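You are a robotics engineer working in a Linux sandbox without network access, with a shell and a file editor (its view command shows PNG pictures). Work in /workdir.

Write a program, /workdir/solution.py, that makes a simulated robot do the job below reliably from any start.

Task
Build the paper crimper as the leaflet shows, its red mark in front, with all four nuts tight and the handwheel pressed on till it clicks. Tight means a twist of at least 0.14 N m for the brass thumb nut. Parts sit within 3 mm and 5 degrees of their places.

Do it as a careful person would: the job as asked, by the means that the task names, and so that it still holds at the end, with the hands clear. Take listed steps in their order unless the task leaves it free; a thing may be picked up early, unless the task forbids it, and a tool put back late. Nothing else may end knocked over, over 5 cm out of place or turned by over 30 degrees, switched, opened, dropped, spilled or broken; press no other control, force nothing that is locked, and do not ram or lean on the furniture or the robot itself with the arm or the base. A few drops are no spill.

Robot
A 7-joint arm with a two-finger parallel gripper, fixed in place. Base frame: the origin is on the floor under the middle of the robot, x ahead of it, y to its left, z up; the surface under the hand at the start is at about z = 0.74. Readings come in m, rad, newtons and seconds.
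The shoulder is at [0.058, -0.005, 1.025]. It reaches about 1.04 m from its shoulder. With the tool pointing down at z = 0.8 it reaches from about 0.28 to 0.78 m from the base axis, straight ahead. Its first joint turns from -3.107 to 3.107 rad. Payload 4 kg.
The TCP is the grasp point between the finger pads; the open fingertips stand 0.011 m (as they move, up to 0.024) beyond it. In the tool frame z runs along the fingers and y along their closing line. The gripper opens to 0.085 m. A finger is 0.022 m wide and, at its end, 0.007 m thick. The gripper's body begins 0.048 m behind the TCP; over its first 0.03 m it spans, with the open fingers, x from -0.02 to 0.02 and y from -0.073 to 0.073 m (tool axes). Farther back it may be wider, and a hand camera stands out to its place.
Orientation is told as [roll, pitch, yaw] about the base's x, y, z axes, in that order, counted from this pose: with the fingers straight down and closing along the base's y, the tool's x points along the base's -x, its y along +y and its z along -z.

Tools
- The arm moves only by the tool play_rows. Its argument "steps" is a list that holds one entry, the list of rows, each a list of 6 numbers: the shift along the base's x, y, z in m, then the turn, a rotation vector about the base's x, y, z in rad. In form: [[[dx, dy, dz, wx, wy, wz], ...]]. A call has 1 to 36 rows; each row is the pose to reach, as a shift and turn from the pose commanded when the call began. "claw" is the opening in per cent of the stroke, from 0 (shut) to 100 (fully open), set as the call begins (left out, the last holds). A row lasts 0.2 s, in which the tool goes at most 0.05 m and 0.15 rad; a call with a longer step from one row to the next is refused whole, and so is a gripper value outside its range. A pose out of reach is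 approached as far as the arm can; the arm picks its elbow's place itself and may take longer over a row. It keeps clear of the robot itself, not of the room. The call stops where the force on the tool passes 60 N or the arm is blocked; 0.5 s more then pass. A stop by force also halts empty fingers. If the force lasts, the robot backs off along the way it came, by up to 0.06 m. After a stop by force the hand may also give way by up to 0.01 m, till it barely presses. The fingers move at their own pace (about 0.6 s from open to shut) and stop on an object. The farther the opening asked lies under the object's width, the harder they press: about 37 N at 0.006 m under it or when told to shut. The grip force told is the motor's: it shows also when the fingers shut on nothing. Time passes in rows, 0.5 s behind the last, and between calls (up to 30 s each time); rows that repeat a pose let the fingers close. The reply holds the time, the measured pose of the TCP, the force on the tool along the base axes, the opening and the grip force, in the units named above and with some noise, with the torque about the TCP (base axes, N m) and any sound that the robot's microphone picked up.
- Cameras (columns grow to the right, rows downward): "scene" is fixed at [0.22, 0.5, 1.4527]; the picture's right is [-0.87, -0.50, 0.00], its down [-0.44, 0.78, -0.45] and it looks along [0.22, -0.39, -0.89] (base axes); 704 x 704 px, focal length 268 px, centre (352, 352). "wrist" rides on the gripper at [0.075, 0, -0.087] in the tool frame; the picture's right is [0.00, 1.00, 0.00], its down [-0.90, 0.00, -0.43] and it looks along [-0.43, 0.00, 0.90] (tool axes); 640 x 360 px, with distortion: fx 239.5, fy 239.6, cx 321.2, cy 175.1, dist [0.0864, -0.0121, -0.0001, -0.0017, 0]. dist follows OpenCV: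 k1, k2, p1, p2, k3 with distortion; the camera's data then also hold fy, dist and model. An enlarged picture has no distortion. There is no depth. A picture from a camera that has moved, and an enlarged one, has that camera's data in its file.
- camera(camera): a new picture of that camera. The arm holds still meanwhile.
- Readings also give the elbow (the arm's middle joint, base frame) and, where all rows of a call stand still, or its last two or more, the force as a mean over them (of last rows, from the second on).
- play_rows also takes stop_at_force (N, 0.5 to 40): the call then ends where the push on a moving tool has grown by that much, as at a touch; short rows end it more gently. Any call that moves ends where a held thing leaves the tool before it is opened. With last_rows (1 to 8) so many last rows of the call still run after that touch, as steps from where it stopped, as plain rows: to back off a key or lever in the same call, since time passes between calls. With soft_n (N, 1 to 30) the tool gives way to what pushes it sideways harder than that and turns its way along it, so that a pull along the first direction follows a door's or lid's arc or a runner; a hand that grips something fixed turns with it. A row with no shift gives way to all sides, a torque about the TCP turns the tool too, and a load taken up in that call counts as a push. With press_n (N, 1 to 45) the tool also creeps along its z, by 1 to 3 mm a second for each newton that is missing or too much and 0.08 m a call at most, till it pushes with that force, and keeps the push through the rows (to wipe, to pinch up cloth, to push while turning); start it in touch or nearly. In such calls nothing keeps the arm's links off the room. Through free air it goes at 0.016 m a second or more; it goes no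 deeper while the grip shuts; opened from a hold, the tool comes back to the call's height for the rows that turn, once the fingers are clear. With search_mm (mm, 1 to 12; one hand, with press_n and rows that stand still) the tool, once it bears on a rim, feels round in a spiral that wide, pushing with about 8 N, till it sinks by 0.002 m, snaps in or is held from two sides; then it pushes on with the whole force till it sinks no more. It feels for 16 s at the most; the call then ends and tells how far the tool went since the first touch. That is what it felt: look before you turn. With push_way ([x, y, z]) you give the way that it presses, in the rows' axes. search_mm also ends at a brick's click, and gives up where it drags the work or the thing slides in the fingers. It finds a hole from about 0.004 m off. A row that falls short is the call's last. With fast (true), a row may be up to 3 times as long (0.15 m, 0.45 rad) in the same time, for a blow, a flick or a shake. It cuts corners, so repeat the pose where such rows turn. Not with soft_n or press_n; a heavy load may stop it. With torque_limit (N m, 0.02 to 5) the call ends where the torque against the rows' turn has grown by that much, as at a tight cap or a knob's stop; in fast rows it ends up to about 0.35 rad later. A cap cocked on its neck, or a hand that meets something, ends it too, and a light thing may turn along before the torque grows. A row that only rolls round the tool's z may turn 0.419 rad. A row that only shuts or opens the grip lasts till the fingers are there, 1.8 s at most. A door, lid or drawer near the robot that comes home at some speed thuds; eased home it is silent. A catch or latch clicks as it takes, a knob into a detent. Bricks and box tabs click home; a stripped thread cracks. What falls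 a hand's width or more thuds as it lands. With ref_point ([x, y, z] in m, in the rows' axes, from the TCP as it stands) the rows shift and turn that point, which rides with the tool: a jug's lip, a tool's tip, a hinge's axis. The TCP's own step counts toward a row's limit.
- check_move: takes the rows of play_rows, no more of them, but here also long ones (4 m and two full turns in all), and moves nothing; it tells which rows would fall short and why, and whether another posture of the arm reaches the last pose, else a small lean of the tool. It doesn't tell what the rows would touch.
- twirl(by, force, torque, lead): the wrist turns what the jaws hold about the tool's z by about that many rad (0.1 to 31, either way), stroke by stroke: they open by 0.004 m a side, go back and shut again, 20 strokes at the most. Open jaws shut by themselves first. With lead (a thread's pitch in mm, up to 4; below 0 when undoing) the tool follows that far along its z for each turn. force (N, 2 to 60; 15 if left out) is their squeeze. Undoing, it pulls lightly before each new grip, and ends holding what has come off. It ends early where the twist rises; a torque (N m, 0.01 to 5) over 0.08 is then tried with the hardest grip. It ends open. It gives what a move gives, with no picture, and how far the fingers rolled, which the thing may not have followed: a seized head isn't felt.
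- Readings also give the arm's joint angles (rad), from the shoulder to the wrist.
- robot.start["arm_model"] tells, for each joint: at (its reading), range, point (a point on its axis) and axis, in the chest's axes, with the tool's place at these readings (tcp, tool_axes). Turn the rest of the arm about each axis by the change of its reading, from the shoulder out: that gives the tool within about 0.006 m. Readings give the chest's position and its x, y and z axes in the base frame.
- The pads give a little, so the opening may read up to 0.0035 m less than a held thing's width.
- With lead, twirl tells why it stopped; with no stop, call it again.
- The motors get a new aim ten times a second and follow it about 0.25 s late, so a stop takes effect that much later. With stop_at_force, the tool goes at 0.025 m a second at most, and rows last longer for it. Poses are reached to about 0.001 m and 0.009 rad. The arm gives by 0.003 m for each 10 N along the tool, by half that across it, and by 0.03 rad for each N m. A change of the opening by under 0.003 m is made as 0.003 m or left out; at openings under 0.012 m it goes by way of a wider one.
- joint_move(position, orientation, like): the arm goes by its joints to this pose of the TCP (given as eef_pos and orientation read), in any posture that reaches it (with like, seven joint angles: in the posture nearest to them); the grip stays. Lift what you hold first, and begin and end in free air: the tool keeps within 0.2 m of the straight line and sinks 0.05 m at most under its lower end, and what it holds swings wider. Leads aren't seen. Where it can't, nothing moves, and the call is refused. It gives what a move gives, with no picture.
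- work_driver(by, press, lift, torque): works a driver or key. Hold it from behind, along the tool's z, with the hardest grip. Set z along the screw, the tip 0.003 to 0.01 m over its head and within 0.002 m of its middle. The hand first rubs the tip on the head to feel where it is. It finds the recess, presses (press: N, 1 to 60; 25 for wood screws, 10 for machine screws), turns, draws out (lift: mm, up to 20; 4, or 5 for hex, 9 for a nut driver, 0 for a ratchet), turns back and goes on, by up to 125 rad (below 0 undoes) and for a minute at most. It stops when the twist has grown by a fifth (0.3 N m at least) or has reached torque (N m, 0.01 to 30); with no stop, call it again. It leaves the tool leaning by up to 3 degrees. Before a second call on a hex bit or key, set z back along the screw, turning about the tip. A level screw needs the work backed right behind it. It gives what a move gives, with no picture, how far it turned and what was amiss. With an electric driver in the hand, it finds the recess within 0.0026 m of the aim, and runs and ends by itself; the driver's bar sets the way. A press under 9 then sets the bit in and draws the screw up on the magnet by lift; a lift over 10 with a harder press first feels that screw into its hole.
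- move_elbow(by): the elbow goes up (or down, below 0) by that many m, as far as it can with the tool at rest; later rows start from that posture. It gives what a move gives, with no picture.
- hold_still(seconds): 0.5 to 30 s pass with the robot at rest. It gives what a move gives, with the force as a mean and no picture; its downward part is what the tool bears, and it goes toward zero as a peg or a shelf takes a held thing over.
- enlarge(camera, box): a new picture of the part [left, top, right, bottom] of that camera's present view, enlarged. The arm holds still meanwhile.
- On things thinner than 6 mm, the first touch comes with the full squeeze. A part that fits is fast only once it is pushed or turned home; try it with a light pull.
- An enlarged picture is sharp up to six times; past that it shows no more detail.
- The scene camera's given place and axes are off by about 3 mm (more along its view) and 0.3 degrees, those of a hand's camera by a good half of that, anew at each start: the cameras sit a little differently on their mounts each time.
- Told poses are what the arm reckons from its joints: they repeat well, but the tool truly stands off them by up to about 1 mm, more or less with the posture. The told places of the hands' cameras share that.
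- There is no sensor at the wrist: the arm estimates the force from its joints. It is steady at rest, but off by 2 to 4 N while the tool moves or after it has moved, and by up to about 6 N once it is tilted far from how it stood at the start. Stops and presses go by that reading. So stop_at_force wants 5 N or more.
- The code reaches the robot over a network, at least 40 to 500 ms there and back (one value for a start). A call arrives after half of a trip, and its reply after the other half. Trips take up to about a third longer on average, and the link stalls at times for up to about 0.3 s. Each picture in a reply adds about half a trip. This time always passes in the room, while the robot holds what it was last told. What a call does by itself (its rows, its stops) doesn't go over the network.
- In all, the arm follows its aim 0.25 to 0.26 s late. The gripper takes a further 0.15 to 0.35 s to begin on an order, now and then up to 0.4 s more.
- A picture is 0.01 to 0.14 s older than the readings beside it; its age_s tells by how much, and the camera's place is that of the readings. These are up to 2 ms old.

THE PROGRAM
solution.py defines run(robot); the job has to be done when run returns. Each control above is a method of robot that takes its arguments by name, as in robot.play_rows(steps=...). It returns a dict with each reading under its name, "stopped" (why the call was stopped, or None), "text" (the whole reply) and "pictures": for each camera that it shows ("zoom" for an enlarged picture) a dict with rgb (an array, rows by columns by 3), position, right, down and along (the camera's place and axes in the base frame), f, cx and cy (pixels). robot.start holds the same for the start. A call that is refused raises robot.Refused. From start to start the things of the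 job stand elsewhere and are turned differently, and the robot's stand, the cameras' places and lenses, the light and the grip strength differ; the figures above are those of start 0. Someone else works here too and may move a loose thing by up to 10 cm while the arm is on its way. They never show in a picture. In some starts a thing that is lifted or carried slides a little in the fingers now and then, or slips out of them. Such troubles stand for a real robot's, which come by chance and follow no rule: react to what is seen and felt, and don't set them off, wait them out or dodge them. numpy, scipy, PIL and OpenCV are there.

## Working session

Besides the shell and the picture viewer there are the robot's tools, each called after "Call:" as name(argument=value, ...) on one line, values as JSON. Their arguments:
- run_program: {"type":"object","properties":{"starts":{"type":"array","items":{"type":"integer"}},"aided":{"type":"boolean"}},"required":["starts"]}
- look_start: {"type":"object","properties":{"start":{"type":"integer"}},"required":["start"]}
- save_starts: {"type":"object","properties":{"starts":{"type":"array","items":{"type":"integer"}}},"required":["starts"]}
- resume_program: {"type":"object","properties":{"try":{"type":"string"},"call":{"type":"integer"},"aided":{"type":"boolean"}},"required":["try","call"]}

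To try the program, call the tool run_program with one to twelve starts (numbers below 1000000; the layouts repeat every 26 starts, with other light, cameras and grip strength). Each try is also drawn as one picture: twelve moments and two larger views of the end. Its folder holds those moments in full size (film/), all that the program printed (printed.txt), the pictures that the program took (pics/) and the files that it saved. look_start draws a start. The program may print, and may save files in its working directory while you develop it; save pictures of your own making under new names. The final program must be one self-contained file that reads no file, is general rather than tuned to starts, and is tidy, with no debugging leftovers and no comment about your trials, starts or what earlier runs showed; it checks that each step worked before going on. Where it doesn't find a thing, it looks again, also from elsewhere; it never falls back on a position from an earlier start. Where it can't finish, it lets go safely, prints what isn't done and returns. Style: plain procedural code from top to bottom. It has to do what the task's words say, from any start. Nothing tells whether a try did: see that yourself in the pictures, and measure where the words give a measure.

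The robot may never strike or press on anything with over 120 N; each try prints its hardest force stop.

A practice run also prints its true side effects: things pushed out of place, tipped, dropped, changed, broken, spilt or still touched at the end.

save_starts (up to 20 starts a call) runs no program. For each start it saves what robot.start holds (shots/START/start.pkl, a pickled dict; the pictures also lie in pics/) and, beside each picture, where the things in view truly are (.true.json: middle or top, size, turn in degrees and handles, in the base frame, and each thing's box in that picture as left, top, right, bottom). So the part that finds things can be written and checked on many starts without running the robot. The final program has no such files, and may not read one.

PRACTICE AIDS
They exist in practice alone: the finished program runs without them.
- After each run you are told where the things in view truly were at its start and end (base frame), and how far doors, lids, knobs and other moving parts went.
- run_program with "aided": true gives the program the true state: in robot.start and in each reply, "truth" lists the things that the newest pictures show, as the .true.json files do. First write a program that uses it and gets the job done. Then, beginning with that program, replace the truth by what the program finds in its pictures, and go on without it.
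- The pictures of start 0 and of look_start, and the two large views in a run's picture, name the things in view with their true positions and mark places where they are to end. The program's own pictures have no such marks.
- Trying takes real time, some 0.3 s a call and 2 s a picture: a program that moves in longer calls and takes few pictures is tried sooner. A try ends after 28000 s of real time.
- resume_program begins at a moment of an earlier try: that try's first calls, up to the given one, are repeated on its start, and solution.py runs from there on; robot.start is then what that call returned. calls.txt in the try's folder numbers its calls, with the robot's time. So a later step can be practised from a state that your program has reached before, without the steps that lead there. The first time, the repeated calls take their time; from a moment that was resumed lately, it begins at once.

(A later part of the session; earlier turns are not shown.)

View /tmp/a.png

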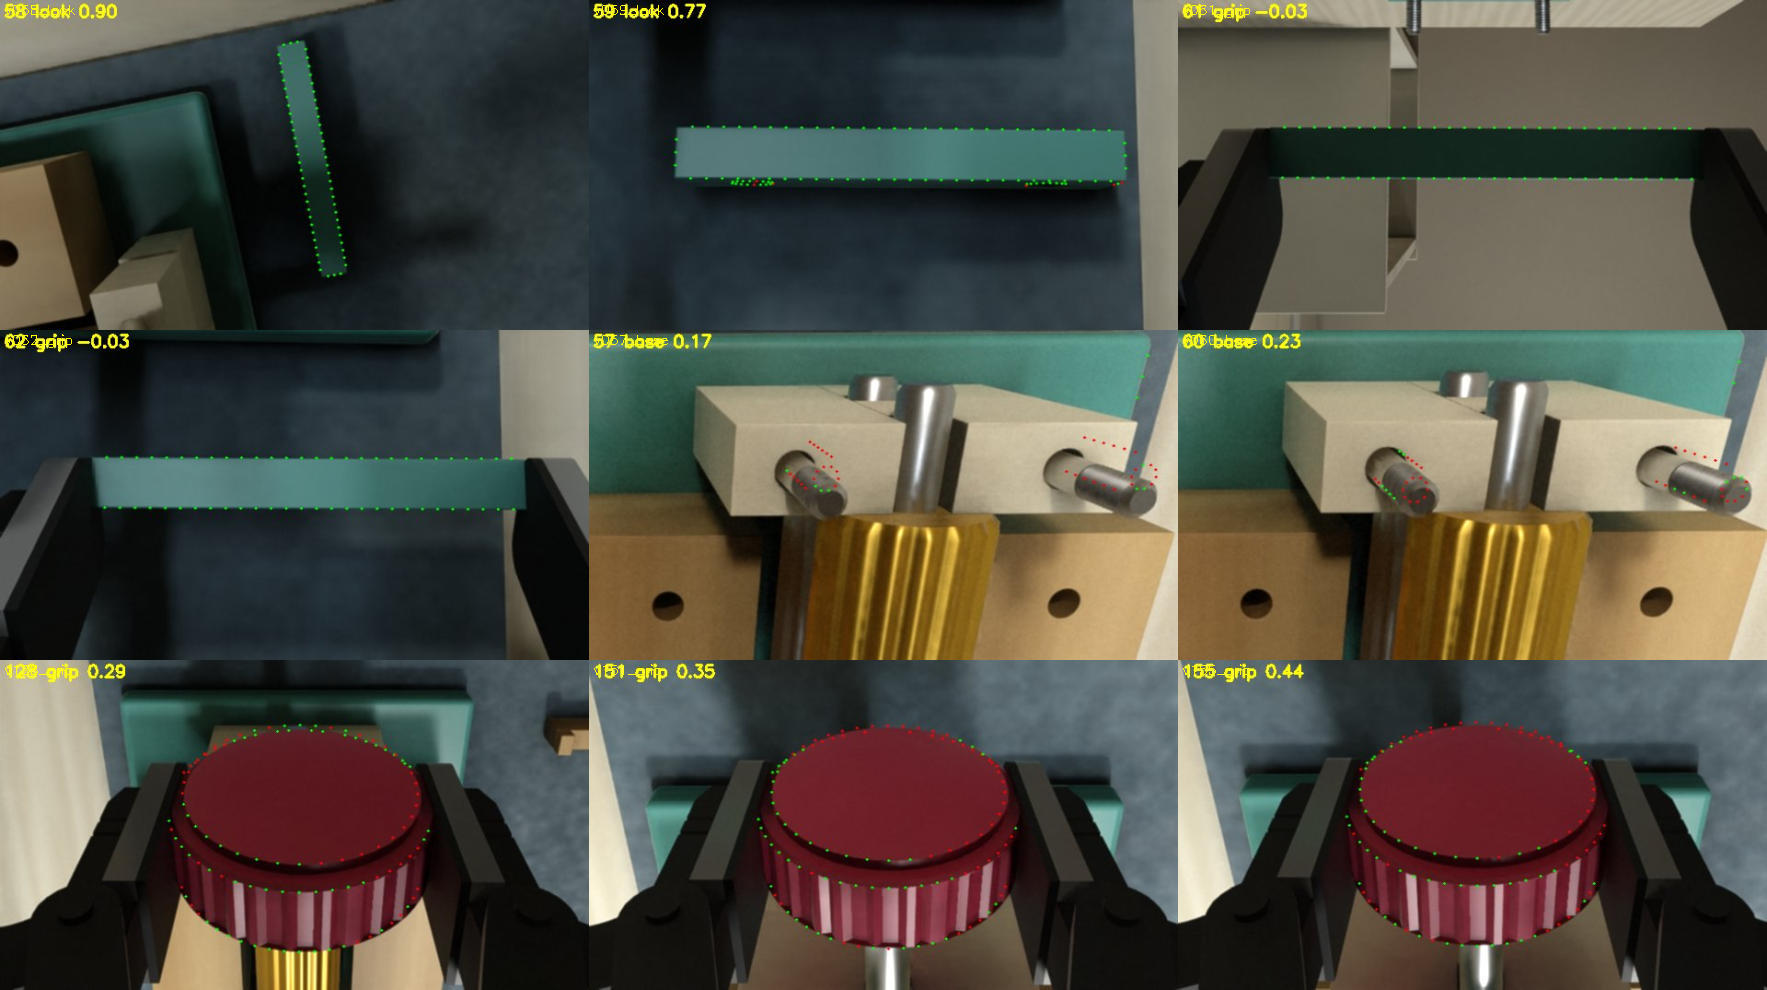

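```bash
cd /workdir && wc -l src/*.py && cat src/a_geo.py src/b_kit.py
```

```text
  202 src/a_geo.py
  121 src/b_kit.py
  247 src/c_vision.py
  212 src/d_arm.py
  349 src/e_look.py
  192 src/f_plan.py
  119 src/g_pick.py
  177 src/h_put.py
   81 src/i_run.py
 1700 total
"""Builds the paper crimper in the order of its leaflet.

Things are found by fitting their edges to pictures. Each part is looked at from close by, picked
up, measured in the hand together with the base, put on, and checked in a further picture.
Lengths are in mm and angles in degrees unless said otherwise; poses are 4 x 4 matrices.
"""
import contextlib
import functools
import itertools

import cv2
import numpy as np
from scipy.ndimage import maximum_filter
from scipy.spatial import ConvexHull
from scipy.spatial.transform import Rotation

X, Y, Z = np.eye(3)
SAME = np.eye(4)


# ---------------------------------------------------------------- poses

def unit(v):
    return v / np.maximum(np.linalg.norm(v, axis=-1, keepdims=True), 1e-12)


def shift(*p):
    pose = np.eye(4)
    pose[:3, 3] = np.ravel(p)
    return pose


def turn(axis, angle):
    pose = np.eye(4)
    pose[:3, :3] = Rotation.from_rotvec(np.asarray(axis, float) * angle, degrees=True).as_matrix()
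    return pose


def apply(pose, points):
    return np.asarray(points, float) @ pose[:3, :3].T + pose[:3, 3]


def inverse(pose):
    back = np.eye(4)
    back[:3, :3] = pose[:3, :3].T
    back[:3, 3] = -pose[:3, 3] @ pose[:3, :3]
    return back


def nudged(pose, step):
    """The pose shifted by step[:3] and turned about its own origin by step[3:] (rad)."""
    new = pose.copy()
    new[:3, :3] = Rotation.from_rotvec(step[3:]).as_matrix() @ pose[:3, :3]
    new[:3, 3] += step[:3]
    return new


def step_between(start, end):
    spin = Rotation.from_matrix(end[:3, :3] @ start[:3, :3].T).as_rotvec()
    return np.r_[end[:3, 3] - start[:3, 3], spin]


def angle_between(a, b):
    return np.degrees(np.arccos(np.clip(unit(a) @ unit(b), -1, 1)))


def heading(v):
    return np.degrees(np.arctan2(v[1], v[0]))


def wrap(angle, period=360):
    return (angle + period / 2) % period - period / 2


# ---------------------------------------------------------------- shapes
# An edge is a table of samples: point, tangent, the normals of the two faces, rounding radius.
# A solid is a convex body, given by its corners and by its planes (normal, offset).

def edge_rows(points, tangents, first, second, radius):
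    columns = [np.broadcast_to(np.asarray(c, float), points.shape) for c in (points, tangents, first, second)]
    return np.c_[np.hstack(columns), np.full(len(points), radius)]


def line(a, b, first=(0, 0, 0), second=(0, 0, 0), radius=0.0, spacing=2.5):
    a, b = np.asarray(a, float), np.asarray(b, float)
    count = max(2, int(round(np.linalg.norm(b - a) / spacing)))
    along = (np.arange(count)[:, None] + 1) / (count + 1)
    return edge_rows(a + along * (b - a), unit(b - a), first, second, radius)


def spokes(axis, count):
    u = unit(np.cross(axis, X if abs(axis[0]) < 0.9 else Y))
    angles = np.arange(count)[:, None] * 2 * np.pi / count
    return np.cos(angles) * u + np.sin(angles) * np.cross(axis, u)


def ring(centre, normal, size, count=20, rim=False, radius=0.0):
    """A circle on a face: the mouth of a hole or, as a rim, the end of a cylinder."""
    out = spokes(normal, count)
    return edge_rows(np.asarray(centre) + (size - radius) * out - radius * normal, np.cross(normal, out),
                     normal, out if rim else normal, radius)


def box_edges(low, high, radius=0.0, spacing=2.5):
    ends = {-1: np.asarray(low, float) + radius, 1: np.asarray(high, float) - radius}
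    edges = []
    for i in range(3):
        j, k = (i + 1) % 3, (i + 2) % 3
        for s in (-1, 1):
            for t in (-1, 1):
                a, b = ends[-1].copy(), ends[1].copy()
                a[j] = b[j] = ends[s][j]
                a[k] = b[k] = ends[t][k]
                edges.append(line(a, b, s * np.eye(3)[j], t * np.eye(3)[k], radius, spacing))
    return np.vstack(edges)


def hull(corners):
    corners = np.asarray(corners, float)
    return corners, np.unique(ConvexHull(corners).equations.round(6), axis=0)


def box(low, high):
    return hull(list(itertools.product(*zip(low, high))))


def prism(half, profile):
    return hull([(x, y, z) for x in (-half, half) for y, z in profile])


def rod(radius, bottom, top, foot=(0, 0, 0)):
    return hull(np.vstack([foot + radius * spokes(Z, 16) + height * Z for height in (bottom, top)]))


def placed(solids, pose):
    moved = []
    for corners, planes in solids:
        normals = planes[:, :3] @ pose[:3, :3].T
        moved.append((apply(pose, corners), np.c_[normals, planes[:, 3] - normals @ pose[:3, 3]]))
    return moved


def placed_edges(edges, pose):
    ways = edges[:, 3:12].reshape(-1, 3) @ pose[:3, :3].T
    return np.c_[apply(pose, edges[:, :3]), ways.reshape(-1, 9), edges[:, 12]]


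def corners_of(solids):
    return np.vstack([corners for corners, _ in solids])


def skin(solid, spacing):
    """Points all over a solid's surface."""
    corners, points = solid[0], []
    for triangle in corners[ConvexHull(corners).simplices]:
        count = int(2 * np.ptp(triangle, axis=0).max() / spacing) + 1
        i, j = np.tril_indices(count + 1)
        points.append(np.c_[count - i, i - j, j] @ triangle / count)
    points = np.vstack(points)
    return np.vstack([corners, points[np.unique(np.round(points / spacing), axis=0, return_index=True)[1]]])


def distances(points, solids, limit=30.0):
    """How far each point is from the nearest solid, up to the limit; below 0 inside one."""
    nearest = np.full(len(points), limit)
    for corners, planes in solids:
        near = ((points > corners.min(axis=0) - limit) & (points < corners.max(axis=0) + limit)).all(axis=1)
        if near.any():
            nearest[near] = np.minimum(nearest[near], (points[near] @ planes[:, :3].T + planes[:, 3]).max(axis=1))
    return nearest


def hidden(points, eye, solids, grow):
    """Which points the solids, grown by that much, hide from the eye."""
    blocked = np.zeros(len(points), bool)
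    for _, planes in solids:
        outside = points @ planes[:, :3].T + planes[:, 3] - grow
        rate = (eye - points) @ planes[:, :3].T
        rate = np.where(np.abs(rate) < 1e-9, 1e-9, rate)
        cut = -outside / rate
        enter = np.where(rate < 0, cut, 0).max(axis=1)
        leave = np.where(rate > 0, cut, 1).min(axis=1)
        blocked |= np.maximum(enter, 0) < np.minimum(leave, 1)
    return blocked


def outline(shape, eye):
    """Points and tangents of the edges that an eye, given in the shape's frame, sees."""
    point, tangent, first, second, radius = np.hsplit(shape["edges"], [3, 6, 9, 12])
    sight = unit(eye - point)
    facing = np.maximum((first * sight).sum(1), (second * sight).sum(1)) > 0.08
    sharp = radius[:, 0] == 0
    points, tangents = [point[sharp & facing]], [tangent[sharp & facing]]
    for sign in (-1, 1):
        side = sign * unit(np.cross(tangent, sight))
        grazed = ~sharp & ((side * first).sum(1) >= 0) & ((side * second).sum(1) >= 0)
        points.append((point + radius * side)[grazed])
        tangents.append(tangent[grazed])
    points, tangents = np.vstack(points), np.vstack(tangents)
    seen = ~hidden(points, eye, shape["solids"], -0.7)
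    seen &= np.abs((unit(eye - points) * tangents).sum(1)) < 0.97
    return points[seen], tangents[seen]


# ---------------------------------------------------------------- the kit
# A part's frame lies in its middle, with z along its holes or its axis. The base's frame lies in
# the middle of the plate's top, with x to the right when the red mark is in front.

TABLE_HEIGHT = 740
MAT = np.array([700, 300, 8])
PLATE = np.array([190, 150, 14])
STUDS = [np.array([x, y, 0]) for x in (-75, 75) for y in (-24, 24)]
PINS = [np.array([x, y, 0]) for x in (-42, 42) for y in (-44, 44)]
STUD_TOP, PIN_TOP, SHAFT_END = 86, 11.5, 112

# Colours as log(red / green) and log(blue / green), each from its palest to its deepest.
TINTS = {"mat": ((-0.06, 0.01), (-0.16, 0.05)), "teal": ((-0.26, -0.04), (-0.65, -0.12)),
         "cream": ((0.03, -0.08), (0.09, -0.18)), "wood": ((0.14, -0.27), (0.27, -0.5)),
         "brass": ((0.05, -0.45), (0.35, -1.4)), "red": ((0.45, 0.12), (1.3, 0.33)),
         "steel": ((-0.02, 0.01), (0.03, -0.05))}


def bar_shape(half, holes=(), hole_size=0.0, spacing=2.5):
    half = np.array(half, float)
    mouths = [ring((x, 0, side * half[2]), side * Z, hole_size) for x in holes for side in (-1, 1)]
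    return dict(edges=np.vstack([box_edges(-half, half, spacing=spacing)] + mouths), solids=[box(-half, half)])


def block_shape():
    edges = bar_shape((35, 8, 16), (-24, 24), 3.5)["edges"]
    edges = [edges[(np.abs(edges[:, 0]) > 6.5) | (edges[:, 2] < 15)]]
    for s in (-1, 1):
        edges.append(line((5.5 * s, -8, 16), (5.5 * s, 8, 16), Z, -s * X))
        edges.append(line((-5.5, 8 * s, 5.5), (5.5, 8 * s, 5.5), Z, s * Y))
        edges += [line((5.5 * s, 8 * t, 16), (5.5 * s, 8 * t, 5.5), t * Y, -s * X) for t in (-1, 1)]
    solids = [box((-35, -8, -16), (35, 8, 5.5)), box((-35, -8, -16), (-5.5, 8, 16)), box((5.5, -8, -16), (35, 8, 16))]
    return dict(edges=np.vstack(edges), solids=solids)


def roller_shape(shaft_end):
    edges = [line(-62 * Z, 62 * Z, radius=16.2, spacing=4)]
    for s, end in ((-1, 88), (1, shaft_end)):
        edges += [ring(66 * s * Z, s * Z, 15.5, 48, rim=True, radius=1.5), ring(end * s * Z, s * Z, 5, 24, rim=True, radius=1),
                  line(67 * s * Z, (end - 1) * s * Z, radius=5)]
    return dict(edges=np.vstack(edges), solids=[rod(15.5, -66, 66), rod(5, -88, shaft_end)], core=15.5)


def nut_shape():
    edges = [line(-4.5 * Z, 4.5 * Z, radius=11, spacing=1.5)]
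    for s in (-1, 1):
        edges += [ring(5.5 * s * Z, s * Z, 11, 48, rim=True, radius=1), ring(5.5 * s * Z, s * Z, 3.2, 24)]
    return dict(edges=np.vstack(edges), solids=[rod(10.8, -5.3, 5.3)])


def wheel_shape():
    edges = [ring(-7 * Z, -Z, 24.3, 60, rim=True), ring(-7 * Z, -Z, 5.25, 30), ring(7 * Z, Z, 24.9, 60, rim=True),
             line(-7 * Z, 7 * Z, radius=24.9, spacing=1.5), ring(10 * Z, Z, 22, 40, rim=True)]
    return dict(edges=np.vstack(edges), solids=[rod(25, -7, 7), rod(22, 7, 10)])


def peg_shape():
    edges = [ring(7 * s * Z, s * Z, 7, 40, rim=True, radius=1.2) for s in (-1, 1)]
    edges += [line(-6 * Z, 6 * Z, radius=7, spacing=1.5), line(-18 * Z, -8 * Z, radius=3), ring(-19 * Z, -Z, 2.8, 16)]
    return dict(edges=np.vstack(edges), solids=[rod(6.9, -6.8, 6.8), rod(3, -19, -6.8)])


def base_shape():
    low, high = -PLATE * (0.5, 0.5, 1), PLATE * (0.5, 0.5, 0)
    mark = box_edges((-30, -73.5, -1), (30, -66.5, 0), spacing=3)
    edges = [box_edges(low, high, 3.3, 5), mark[mark[:, 2] == 0]]
    solids = [box(low + (1, 1, 0), high - (1, 1, 0.6))]
    for feet, top in ((STUDS, STUD_TOP - 0.3), (PINS, PIN_TOP)):
        for foot in feet:
            edges += [line(foot + 2 * Z, foot + (top - 2) * Z, radius=3, spacing=3), ring(foot + top * Z, Z, 1.85, 10)]
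            solids.append(rod(3, 0, top - 0.5, foot))
    return dict(edges=np.vstack(edges), solids=solids)


def leaflet_shape():
    """The board that leans back behind the mat; its frame lies in the middle of its foot."""
    foot, top = np.array([0, 0, 3.0]), np.array([0, 150, 263.0])
    face = unit(np.cross(X, top - foot))
    edges = [line(end - 210 * X, end + 210 * X, face, face, spacing=8) for end in (foot, top)]
    edges += [line(foot + x * X, top + x * X, face, face, spacing=8) for x in (-210, 210)]
    corners = [end + x * X for end in (foot, top, 150 * Y) for x in (-210, 210)]
    return dict(edges=np.vstack(edges), solids=[hull(corners)])


ON_SIDE, ON_END, OVERTURNED = turn(X, 90), turn(Y, 90), turn(X, 180)

# rests: the ways in which a thing can lie, each with the turn after which it then looks the same.
# pitch: the step in which pictures are searched for it. perch: how high a holder may keep it.
SHAPES = {
    "mat": dict(bar_shape(MAT / 2, spacing=12), tint="mat"),
    "base": dict(base_shape(), tint="teal"),
    "leaflet": leaflet_shape(),
    "gold roller": dict(roller_shape(SHAFT_END), tint="brass", round=True, pitch=3, perch=1.2, rests=[(ON_END, 360)]),
    "silver roller": dict(roller_shape(88), tint="steel", round=True, pitch=3, perch=1.2, rests=[(ON_END, 180)]),
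    "feed table": dict(bar_shape((58, 20, 20.5), (-42, 42), 3.35), tint="wood", pitch=2.5,
                       rests=[(SAME, 180), (ON_SIDE, 180)]),
    "handwheel": dict(wheel_shape(), tint="red", round=True, pitch=2,
                      rests=[(ON_END, 360), (SAME, 1), (OVERTURNED, 1)]),
    "bearing block": dict(block_shape(), tint="cream", pitch=1.6,
                          rests=[(SAME, 180), (ON_SIDE, 360), (OVERTURNED, 180)]),
    "bearing cap": dict(bar_shape((35, 8, 4), (-24, 24), 3.5), tint="teal", pitch=1.6,
                        rests=[(SAME, 180), (ON_SIDE, 180)]),
    "thumb nut": dict(nut_shape(), tint="brass", round=True, pitch=1, rests=[(SAME, 1), (ON_END, 180)]),
    "guide peg": dict(peg_shape(), tint="red", round=True, pitch=1.2, rests=[(SAME, 1), (ON_END, 360)]),
    "peg stand": dict(bar_shape((10, 10, 8), (0,), 3.4), tint="wood", pitch=1.2, rests=[(SAME, 90)]),
}
for lopsided in ("gold roller", "handwheel", "guide peg"):
    SHAPES[lopsided]["ends differ"] = True
KIT = {"gold roller": 1, "silver roller": 1, "feed table": 2, "handwheel": 1, "bearing block": 4, "bearing cap": 2,
       "thumb nut": 4, "guide peg": 2, "peg stand": 2}


def solids_of(kind, pose):
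    return placed(SHAPES[kind]["solids"], pose)


def resting(kind, pose, height):
    """The pose raised or lowered till the thing's lowest point is at that height."""
    return shift((height - corners_of(solids_of(kind, pose))[:, 2].min()) * Z) @ pose
```

```bash
cd /workdir && cat src/c_vision.py src/d_arm.py
```

```text
# ---------------------------------------------------------------- pictures

def camera_pose(picture):
    pose = shift(1000 * np.asarray(picture["position"]))
    axes = np.transpose([picture["right"], picture["down"], picture["along"]])
    pose[:3, :3] = Rotation.from_matrix(axes).as_matrix()
    return pose


def make_view(picture, correction=SAME, screens=()):
    """A picture without distortion; screens are solids that may hide things in it."""
    image = cv2.GaussianBlur(np.asarray(picture["rgb"], np.float32), (0, 0), 0.8)
    return dict(image=image, told=camera_pose(picture), camera=camera_pose(picture) @ correction, f=picture["f"],
                centre=np.array([picture["cx"], picture["cy"]]) - 0.5, screens=list(screens), cast=np.zeros(2))


def project(view, points):
    local = apply(inverse(view["camera"]), points)
    depth = np.maximum(local[..., 2:], 1.0)
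    return view["f"] * local[..., :2] / depth + view["centre"], depth[..., 0]


def inside(view, pixels, margin=3):
    height, width = view["image"].shape[:2]
    return ((pixels >= margin) & (pixels < (width - margin, height - margin))).all(axis=-1)


def sample(image, pixels):
    return cv2.remap(image, pixels.astype(np.float32), None, cv2.INTER_LINEAR, borderMode=cv2.BORDER_REPLICATE)


def tint_of(colours):
    return np.log((colours[..., ::2] + 6) / (colours[..., 1:2] + 6))


def likeness(colours, cast, name):
    """From 0 to 1: how near the colours are to the named tint."""
    tint, (pale, deep) = tint_of(colours) - cast, np.array(TINTS[name])
    nearest = pale + np.clip((tint - pale) @ (deep - pale) / np.sum((deep - pale) ** 2), 0, 1)[..., None] * (deep - pale)
    leeway = 0.035 + 0.14 * np.linalg.norm(nearest, axis=-1)
    return np.clip(2 - np.linalg.norm(tint - nearest, axis=-1) / leeway, 0, 1)


def colour_cast(colours, name):
    """The camera's colour cast, from colours that mostly have the named tint."""
    return np.median(tint_of(colours).reshape(-1, 2), axis=0) - np.mean(TINTS[name], axis=0)


def colour_match(view, kind, pose, screens=()):
    """The share of the thing's body that has its colour, less where its surroundings have it too."""
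    body = SHAPES[kind]["solids"][0][0]
    rim = cv2.convexHull(project(view, apply(pose, body))[0].astype(np.float32))[:, 0]
    rim = np.vstack([np.linspace(a, b, 5)[1:] for a, b in zip(rim, np.roll(rim, 1, axis=0))])
    middle, depth = project(view, pose[:3, 3])
    shares = []
    for pixels in (np.vstack([middle + part * (rim - middle) for part in (0.45, 0.65, 0.85)]),
                   rim + unit(rim - middle) * 5 * view["f"] / depth):
        points = apply(view["camera"], depth * np.c_[(pixels - view["centre"]) / view["f"], np.ones(len(pixels))])
        pixels = pixels[inside(view, pixels) & ~hidden(points, view["camera"][:3, 3], view["screens"] + list(screens), 0)]
        if len(pixels) == 0:
            return shares[0] if shares else 0.0
        shares.append(likeness(sample(view["image"], pixels[None]), view["cast"], SHAPES[kind]["tint"]).mean())
    return shares[0] * (1 if SHAPES[kind]["tint"] == "cream" else min(1, 1.3 - 1.2 * shares[1]))


def edges_in_sight(view, shape, pose, screens):
    """The edge samples that the view shows: points, pixels, directions there, and pixels per mm."""
    eye = view["camera"][:3, 3]
    points, tangents = outline(shape, apply(inverse(pose), eye))
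    points, tangents = apply(pose, points), tangents @ pose[:3, :3].T
    pixels, depth = project(view, points)
    keep = inside(view, pixels) & ~hidden(points, eye, view["screens"] + list(screens), 0.7)
    along = unit(project(view, points + 0.1 * tangents)[0] - pixels)
    return points[keep], pixels[keep], along[keep], view["f"] / depth[keep]


def match_edges(view, shape, pose, reach, screens=()):
    """Pairs the edge samples in sight with the picture's edges within about `reach`.

    Gives the samples, the directions in which they are off, by how much, and their weights.
    """
    points, pixels, along, scale = edges_in_sight(view, shape, pose, screens)
    if len(points) < 4:
        return np.zeros((0, 3)), np.zeros((0, 3)), np.zeros(0), np.zeros(0)
    across = along[:, ::-1] * (-1, 1)
    spread = max(1.5, reach * np.median(scale))
    flutes = np.linalg.norm(apply(inverse(pose), points)[:, :2], axis=1) - shape.get("core", np.inf)
    leeway = (scale * np.maximum(flutes, 0))[:, None]
    offsets = np.arange(-np.ceil(2 * spread + leeway.max()) - 2, np.ceil(2 * spread + leeway.max()) + 3)
    profile = np.mean([sample(view["image"], (pixels + slide * along)[:, None] + offsets[:, None] * across[:, None])
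                       for slide in (-2, 0, 2)], axis=0)
    slope = np.linalg.norm(profile[:, 2:] - profile[:, :-2], axis=2)
    left, middle, right = slope[:, :-2], slope[:, 1:-1], slope[:, 2:]
    contrast = (middle / (np.linalg.norm(profile[:, 2:-2], axis=2) + 40)) ** 2
    strength = np.where((middle > left) & (middle >= right), contrast / (contrast + 0.05 ** 2), 0)
    where = offsets[2:-2] + np.clip(0.5 * (left - right) / np.minimum(left - 2 * middle + right, -1e-6), -1, 1)
    where -= np.clip(where, -leeway, leeway)
    best = np.arange(len(points)), np.argmax(strength * np.exp(-0.5 * (where / spread) ** 2), axis=1)
    gap, strength = where[best], strength[best]
    ways = np.c_[across, -(across * (pixels - view["centre"])).sum(1) / view["f"]] @ view["camera"][:3, :3].T
    return points, ways, gap / scale, strength / (1 + (gap / (0.6 * spread)) ** 2) ** 2


def edge_noise(view, pose, reach):
    return 0.8 * max(reach, 1.5 * project(view, pose[:3, 3])[1] / view["f"])


REACHES = (4, 3, 2, 1.5, 1, 0.7, 0.5, 0.35, 0.35)


def fit(views, shape, guess, slack, axes=SAME, screens=(), start=None, reaches=REACHES):
    """The pose near the guess at which the shape's edges match best, and how well (0 to 1).

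    slack tells how far off the guess may be, along and about the three axes.
    """
    basis = np.kron(np.eye(2), axes[:3, :3])
    prior = basis @ np.diag(np.r_[slack[:3], np.radians(slack[3:])] ** -2.0) @ basis.T
    pose = guess if start is None else start
    for reach in reaches:
        matrix, pull, weights = prior.copy(), prior @ step_between(pose, guess), []
        for view in views:
            points, ways, gaps, weight = match_edges(view, shape, pose, reach, screens)
            rows = np.c_[ways, np.cross(points - pose[:3, 3], ways)]
            trust = weight / edge_noise(view, pose, reach) ** 2
            matrix += rows.T @ (rows * trust[:, None])
            pull += rows.T @ (trust * gaps)
            weights.append(weight)
        pose = nudged(pose, np.linalg.solve(matrix, pull))
    weights = np.concatenate(weights)
    return pose, float(weights.sum() / max(len(weights), 30))


def edge_evidence(view, kind, pose, screens=()):
    """From 0 to 1: how well the thing's edges show in the view, whichever way they run."""
    _, ways, _, weight = match_edges(view, SHAPES[kind], pose, 0.5, screens)
    ways = unit(ways @ view["camera"][:3, :2])
    shares = (ways @ spokes(Z, 16)[:8, :2].T) ** 4
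    weakest = (weight @ shares / (shares.sum(axis=0) + 1)).min()
    return np.sqrt(weakest * weight.sum() / max(len(weight), 30))


def evidence(view, kind, pose, screens=()):
    """From 0 to 1: how surely the view shows the thing there, by its edges and its colour."""
    return edge_evidence(view, kind, pose, screens) * min(1, colour_match(view, kind, pose, screens) / 0.7)


def shaft_contrast(view, pose, screens):
    """How clearly the far end of the gold roller's longer shaft stands out; middling if it is out of sight."""
    eye, axis = view["camera"][:3, 3], apply(pose, np.arange(92, SHAFT_END - 3, 2)[:, None] * Z)
    pixels = project(view, axis + np.array([-8, -2, 2, 8])[:, None, None] * unit(np.cross(pose[:3, 2], axis - eye)))[0]
    seen = inside(view, pixels).all(axis=0) & ~hidden(axis, eye, view["screens"] + list(screens), 2)
    colours = np.log(sample(view["image"], pixels) + 10)
    contrast = np.linalg.norm(colours[[0, 3]] - colours[1:3].mean(axis=0), axis=2).min(axis=0)
    return np.median(contrast[seen]) if seen.sum() > 3 else 0.11


def right_way_round(view, kind, pose, screens):
    """The pose, turned end for end if it is the gold roller's and the longer shaft shows at the other end."""
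    if kind != "gold roller":
        return pose
    return max((pose, pose @ OVERTURNED), key=lambda option: shaft_contrast(view, option, screens))


def doubled(directions):
    """Directions as doubled-angle vectors, weighted so that rare ones count as much as common ones."""
    angle = 2 * np.arctan2(directions[:, 1], directions[:, 0])
    vectors = np.c_[np.cos(angle), np.sin(angle)]
    weights = 1 / (np.exp(3 * (vectors @ vectors.T - 1)).mean(axis=1) + 0.1)
    return vectors * weights[:, None] / weights.sum()


def likely_poses(view, shape, guess, slack, span, axes=SAME, screens=(), turns=40, most=4):
    """The guess turned within the slack and shifted across the view, in the ways that match best."""
    depth, pitch = project(view, guess[:3, 3])[1], max(1, span / 20)
    scale = min(1, 1.4 * depth / view["f"] / pitch)
    field = np.dstack(edge_field(cv2.resize(view["image"], None, fx=scale, fy=scale, interpolation=cv2.INTER_AREA)))
    steps = np.arange(-span, span + 0.1, pitch)
    offsets = np.array(list(itertools.product(steps, steps)))
    spins = np.random.default_rng(0).uniform(-2, 2, (turns, 3)) * np.radians(slack[3:]) @ axes[:3, :3].T
    found = []
    for spin in np.vstack([np.zeros(3), spins]):
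        pose = nudged(guess, np.r_[0, 0, 0, spin])
        _, pixels, along, _ = edges_in_sight(view, shape, pose, screens)
        if len(pixels) > 10:
            shifted = scale * (pixels[:, None] + 0.5 + offsets * view["f"] / depth) - 0.5
            score = np.einsum("ijk,ik->j", sample(field, shifted), doubled(along))
            found.append((score.max(), shift(view["camera"][:3, :2] @ offsets[score.argmax()]) @ pose))
    return [pose for _, pose in sorted(found, key=lambda pair: -pair[0])[:most]]


def top_view(view, plane, extent, pitch):
    """The picture laid on a level plane, within the extent: the image, and its first pixel's pose."""
    height, width = view["image"].shape[:2]
    camera = inverse(plane) @ view["camera"]
    rays = np.c_[([(0, 0), (width, 0), (0, height), (width, height)] - view["centre"]) / view["f"], np.ones(4)]
    rays = rays @ camera[:3, :3].T
    reached = camera[:2, 3] + rays[:, :2] * camera[2, 3] / np.maximum(-rays[:, 2:], 0.01)
    low, high = np.clip([reached.min(axis=0), reached.max(axis=0)], -np.asarray(extent), extent)
    x, y = np.meshgrid(np.arange(low[0], high[0] + pitch, pitch), np.arange(low[1], high[1] + pitch, pitch))
    pixels = project(view, apply(plane, np.dstack([x, y, 0 * x])))[0]
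    return sample(view["image"], pixels), inside(view, pixels), plane @ shift(*low, 0)


def edge_field(image, blur=1.0, faint=0.035):
    """Edge directions as doubled-angle vectors, of length near 1 on any clear edge."""
    smooth = cv2.GaussianBlur(image, (0, 0), blur)
    dx, dy = (cv2.Sobel(smooth, -1, *order) / 4 for order in ((1, 0), (0, 1)))
    xx, xy, yy = (dx * dx).sum(2), (dx * dy).sum(2), (dy * dy).sum(2)
    floor = (faint * (np.linalg.norm(smooth, axis=2) + 40)) ** 2
    return (yy - xx) / (xx + yy + floor), -2 * xy / (xx + yy + floor)


def sightings(view, kind, rest, period, ground, extent, pitch=1.0, most=6):
    """Scores and poses at which the top outline and the colour of a thing on the ground show best."""
    shape, lying = SHAPES[kind], resting(kind, rest, 0)
    points, tangents = outline(shape, apply(inverse(lying), 1e5 * Z))
    points, tangents = apply(lying, points), tangents @ lying[:3, :3].T
    level = np.percentile(points[:, 2], 60 if kind != "base" else 10)
    points, tangents = (values[np.abs(points[:, 2] - level) < (16 if "round" in shape else 4)] for values in (points, tangents))
    image, valid, origin = top_view(view, ground @ shift(level * Z), extent, pitch)
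    colour = likeness(image, view["cast"], shape["tint"]) * valid
    if colour.sum() * pitch ** 2 < 60:
        return []
    layers = [(layer * valid).astype(np.float32) for layer in (*edge_field(image), colour)]
    size = int(np.linalg.norm(points[:, :2], axis=1).max() / pitch) + 2
    angles = np.linspace(0, period, int(np.ceil(period / min(15, 140 / size))), endpoint=False)
    best, best_angle = np.zeros(valid.shape, np.float32), np.zeros(valid.shape)
    for angle in angles:
        x, y = np.round(apply(turn(Z, angle), points)[:, :2] / pitch + size).astype(int).T
        double = doubled(apply(turn(Z, angle), tangents))
        kernels = np.zeros((3, 2 * size + 1, 2 * size + 1), np.float32)
        np.add.at(kernels[0], (y, x), double[:, 0])
        np.add.at(kernels[1], (y, x), double[:, 1])
        body = apply(turn(Z, angle) @ lying, shape["solids"][0][0])[:, :2] / pitch + size
        cv2.fillConvexPoly(kernels[2], cv2.convexHull(np.round(body).astype(np.int32)), 1)
        kernels[2] /= kernels[2].sum()
        cosine, sine, coloured = (cv2.filter2D(layer, -1, kernel, borderType=cv2.BORDER_CONSTANT)
                                  for layer, kernel in zip(layers, kernels))
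        score = (cosine + sine + 0.1) * coloured
        best_angle[score > best] = angle
        best = np.maximum(best, score)
    peaks = np.argwhere((best == maximum_filter(best, max(9, size // 2))) & (best > 0.2))
    found = [(best[row, column], origin @ shift(pitch * column, pitch * row, -level) @ turn(Z, best_angle[row, column]) @ lying)
             for row, column in peaks]
    return sorted(found, key=lambda pair: -pair[0])[:most]


# ---------------------------------------------------------------- the arm
# The dict "cell" holds the robot, its latest readings and all that is known about the things.

UPPER_ARM, FOREARM, WRIST_TO_TCP, STROKE = 420.8, 314.4, 309.5, 85
NEAREST, FARTHEST = 275, 728
DOWN = turn(Y, 180)

# A finger is given from the middle of its pad's front edge, the rest of the hand from the TCP.
FINGER = [box((-11, 0, -37.5), (11, 6.6, 0)), prism(7.5, [(6, -3), (13, -6), (32, -46), (6, -46)]),
          box((-19.5, 1, -80), (19.5, 32, -43))]
PALM = [box((-20, -64, -95), (20, 64, -47.5)), rod(46, -310, -78), box((40, -22, -115), (100, 22, -72)),
        box((30, -48, -180), (85, 48, -148)), box((-68, -20, -150), (-30, 20, -98))]
FINGER_SKIN = np.vstack([skin(solid, spacing) for solid, spacing in zip(FINGER, (3, 3, 6))])
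PALM_SKIN = np.vstack([skin(solid, spacing) for solid, spacing in zip(PALM, (6, 14, 6, 10, 8))])


class Trouble(Exception):
    """A step has not gone as planned."""


def fingertip(width):
    """How far the fingertips stand beyond the TCP at an opening."""
    return np.sqrt(57.5 ** 2 - (width / 2 - 5.5) ** 2) - 33


def finger_poses(width):
    return [turn(Z, angle) @ shift(0, width / 2, fingertip(width)) for angle in (0, 180)]


@functools.lru_cache
def hand_points(width):
    """Points on the fingers, on the links that join them to the palm, and on the rest of the hand."""
    joints = (width / 2 + 7.5, fingertip(width) - 45), (13, -78)
    link = skin(prism(19.5, [(y + dy, z + dz) for y, z in joints for dy, dz in 7 * spokes(Z, 8)[:, :2]]), 5)
    return np.vstack([apply(pose, FINGER_SKIN) for pose in finger_poses(width)] + [link, link * (1, -1, 1), PALM_SKIN])


def take_in(cell, reply):
    tool = shift(1000 * np.asarray(reply["eef_pos"]))
    tool[:3, :3] = Rotation.from_euler("xyz", reply["orientation"]).as_matrix()
    cell.update(tool=tool @ DOWN, width=1000 * reply["gripper_width"], force=np.asarray(reply["ft_force"]),
                last_joint=np.degrees(reply["joint angles"][6]), flipped=reply["joint angles"][5] < 0)
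    cell["heard"] += [row for row in reply.get("text", "").splitlines() if row.startswith("heard")]
    return reply


def command(cell, name, **arguments):
    """Has the robot move; tells why it stopped short, if it did."""
    try:
        return take_in(cell, getattr(cell["robot"], name)(**arguments))["stopped"]
    except cell["robot"].Refused as refusal:
        raise Trouble(f"a move was refused: {refusal}")


def wrist_from_shoulder(cell, tool):
    return apply(tool, -WRIST_TO_TCP * Z) - cell["shoulder"]


def stance(cell, tool, winding=0):
    """Splits the tool's orientation into a heading and a lean (a rotation vector, rad).

    Also gives how far the wrist is wound from the middle of its range, where the camera is on the
    side away from the robot; of all such angles the one nearest to the winding given.
    """
    spin = Rotation.from_matrix((tool @ DOWN)[:3, :3] @ np.diag([-1, -1, 1]))
    azimuth = heading(wrist_from_shoulder(cell, tool))
    winding += wrap(2 * heading(spin.as_quat()[[3, 2]]) - azimuth - winding)
    return azimuth + winding, (Rotation.from_euler("z", -azimuth - winding, degrees=True) * spin).as_rotvec(), winding


def tool_at(position, facing, lean=(0, 0, 0)):
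    """The tool pointing down but for the lean, with its camera on the side that it faces."""
    return shift(position) @ turn(Z, facing) @ turn(np.degrees(lean), 1) @ OVERTURNED


def strain(cell, tool):
    """How awkward a pose is for the arm: about 0 if it is easy, infinite if it is out of reach."""
    out = wrist_from_shoulder(cell, tool)
    span = np.linalg.norm(out)
    if not NEAREST <= span <= FARTHEST:
        return np.inf
    rise = np.arcsin(out[2] / span) - np.arccos((span ** 2 + FOREARM ** 2 - UPPER_ARM ** 2) / (2 * span * FOREARM))
    forearm = (np.cos(rise) * unit(out * (1, 1, 0)) + np.sin(rise) * Z) @ tool[:3, :3]
    bend, winding = angle_between(forearm, Z), max(abs(heading(forearm)), abs(stance(cell, tool)[2]))
    if not 15 < bend < 114 or winding > 165:
        return np.inf
    return (winding / 110) ** 4 + (max(0, span - 700, 305 - span) / 18) ** 2 + (max(0, 35 - bend) / 12) ** 2


def within_reach(cell, tool, pivot=None):
    """The tool leaned about the pivot (its fingertips, if none is given) as far as the arm's reach demands."""
    axis = unit(np.cross(wrist_from_shoulder(cell, tool), Z))
    pivot = apply(tool, 20 * Z) if pivot is None else pivot
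    leaned, angle = tool, 0
    for _ in range(60):
        span = np.linalg.norm(wrist_from_shoulder(cell, leaned))
        excess = span - np.clip(span, NEAREST, FARTHEST)
        if excess == 0 or abs(angle) > 25:
            break
        angle += np.copysign(max(0.1, abs(excess) / 7), excess)
        leaned = shift(pivot) @ turn(axis, angle) @ shift(-pivot) @ tool
    return leaned


def reach_cost(cell, tool, most_lean):
    reached = within_reach(cell, tool)
    lean = angle_between(reached[:3, 2], tool[:3, 2])
    return strain(cell, reached) + 1.5 * lean if lean <= most_lean else np.inf


def leg(cell, start, end, pace=45.0):
    """Poses, one for each row, from start to end, turning the way that the wrist has room for."""
    first = np.r_[start[:3, 3], np.hstack(stance(cell, start, cell["last_joint"])[:2])]
    last = np.r_[end[:3, 3], np.hstack(stance(cell, end)[:2])]
    if abs(wrap(last[3] - first[3])) < 12:
        last[3] = first[3] + wrap(last[3] - first[3])
    change = last - first
    swing = np.hypot(np.radians(change[3]), np.linalg.norm(change[4:]))
    count = int(max(np.linalg.norm(change[:3]) / pace, swing / 0.135)) + 1
    return [tool_at(at[:3], at[3], at[4:]) for at in np.linspace(first, last, count + 1)[1:]]


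def play(cell, poses, opening=None, **options):
    """Takes the tool through the poses; tells why it stopped short, if it did."""
    if opening is not None:
        options["claw"] = float(np.clip(100 * opening / STROKE, 0, 100))
    start = cell["tool"]
    for first in range(0, len(poses), 36):
        rows = [(step_between(start, pose) / (1000, 1000, 1000, 1, 1, 1)).tolist() for pose in poses[first:first + 36]]
        stopped = command(cell, "play_rows", steps=[rows], **options)
        if stopped:
            return stopped
        start = poses[first:first + 36][-1]
    return None


def is_at(cell, goal, leeway=4):
    off = step_between(cell["tool"], goal)
    return np.linalg.norm(off[:3]) < leeway and np.linalg.norm(off[3:]) < 0.05


def feel_to(cell, goal, pace, force, pivot=None):
    """Goes to the goal unless the hand meets that force; tells whether it went all the way."""
    poses = [within_reach(cell, pose, pivot) for pose in leg(cell, cell["tool"], goal, pace)]
    return not play(cell, poses, stop_at_force=force)


def set_opening(cell, opening):
    play(cell, [cell["tool"]], opening)


def holding(cell):
    return bool(cell["held"]) and -6 < cell["width"] - cell["held"]["width"] < 3


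def held_pose(cell):
    return cell["tool"] @ cell["held"]["grip"]


def raised(cell, tool):
    """The tool lifted, if need be, till it and its load clear everything on the mat."""
    points = np.vstack([apply(pose, FINGER[0][0]) for pose in finger_poses(0) + finger_poses(STROKE)] + [corners_of(PALM)])
    if cell["held"]:
        points = np.vstack([points, corners_of(solids_of(cell["held"]["kind"], cell["held"]["grip"]))])
    return shift(max(0, cell["base"][2, 3] + STUD_TOP + (18 if cell["held"] else 14) - apply(tool, points)[:, 2].min()) * Z) @ tool


def way_over(cell, goal):
    """Poses that lead up, across and to above the goal."""
    poses = [cell["tool"]]
    above = [within_reach(cell, raised(cell, pose)) for pose in (cell["tool"], goal)]
    across = [within_reach(cell, raised(cell, pose)) for pose in leg(cell, *above, 40)]
    for pose in [above[0], above[0]] + across + [above[1]]:
        gap = step_between(poses[-1], pose)
        count = int(max(np.linalg.norm(gap[:3]) / 48, np.linalg.norm(gap[3:]) / 0.148)) + 1
        poses += [nudged(poses[-1], gap * (i + 1) / count) for i in range(count)]
    return poses[1:]


def unwind(cell):
    """Brings the arm back into its plain posture, high above everything."""
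    azimuth = heading(cell["tool"][:, 3])
    high = tool_at(apply(turn(Z, azimuth), (480, 0, 1120)), azimuth)
    play(cell, leg(cell, cell["tool"], shift((high - cell["tool"])[:3, 3]) @ cell["tool"]))
    if cell["tool"][2, 3] > high[2, 3] - 40:
        command(cell, "joint_move", position=(high[:3, 3] / 1000).tolist(), like=[np.radians(azimuth), 0.4, 0, 1.3, 0, 1.4, 0],
                orientation=Rotation.from_matrix((high @ inverse(DOWN))[:3, :3]).as_euler("xyz").tolist())


def travel(cell, goal, opening=None):
    """Goes up, across and, feeling its way, down to the goal."""
    for tries in range(4):
        if tries == 2 or (cell["flipped"] and not cell["held"] and is_at(cell, raised(cell, cell["tool"]))):
            unwind(cell)
        poses = way_over(cell, goal)
        stopped = play(cell, poses, opening)
        if cell["held"] and not holding(cell):
            raise Trouble(f"the {cell['held']['kind']} slipped out of the fingers")
        if is_at(cell, poses[-1]):
            break
    else:
        raise Trouble(f"the hand did not get there ({stopped or 'out of reach'})")
    if poses[-1][2, 3] > goal[2, 3] + 1 and not feel_to(cell, goal, 5, 15) and not is_at(cell, goal):
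        raise Trouble("something is in the hand's way")


def draw_back(cell):
    """Takes the open fingers off a part and the hand up."""
    feel_to(cell, cell["tool"] @ shift(-28 * Z), 5, 15)
    play(cell, leg(cell, cell["tool"], within_reach(cell, raised(cell, shift(15 * Z) @ cell["tool"])), 20))
```

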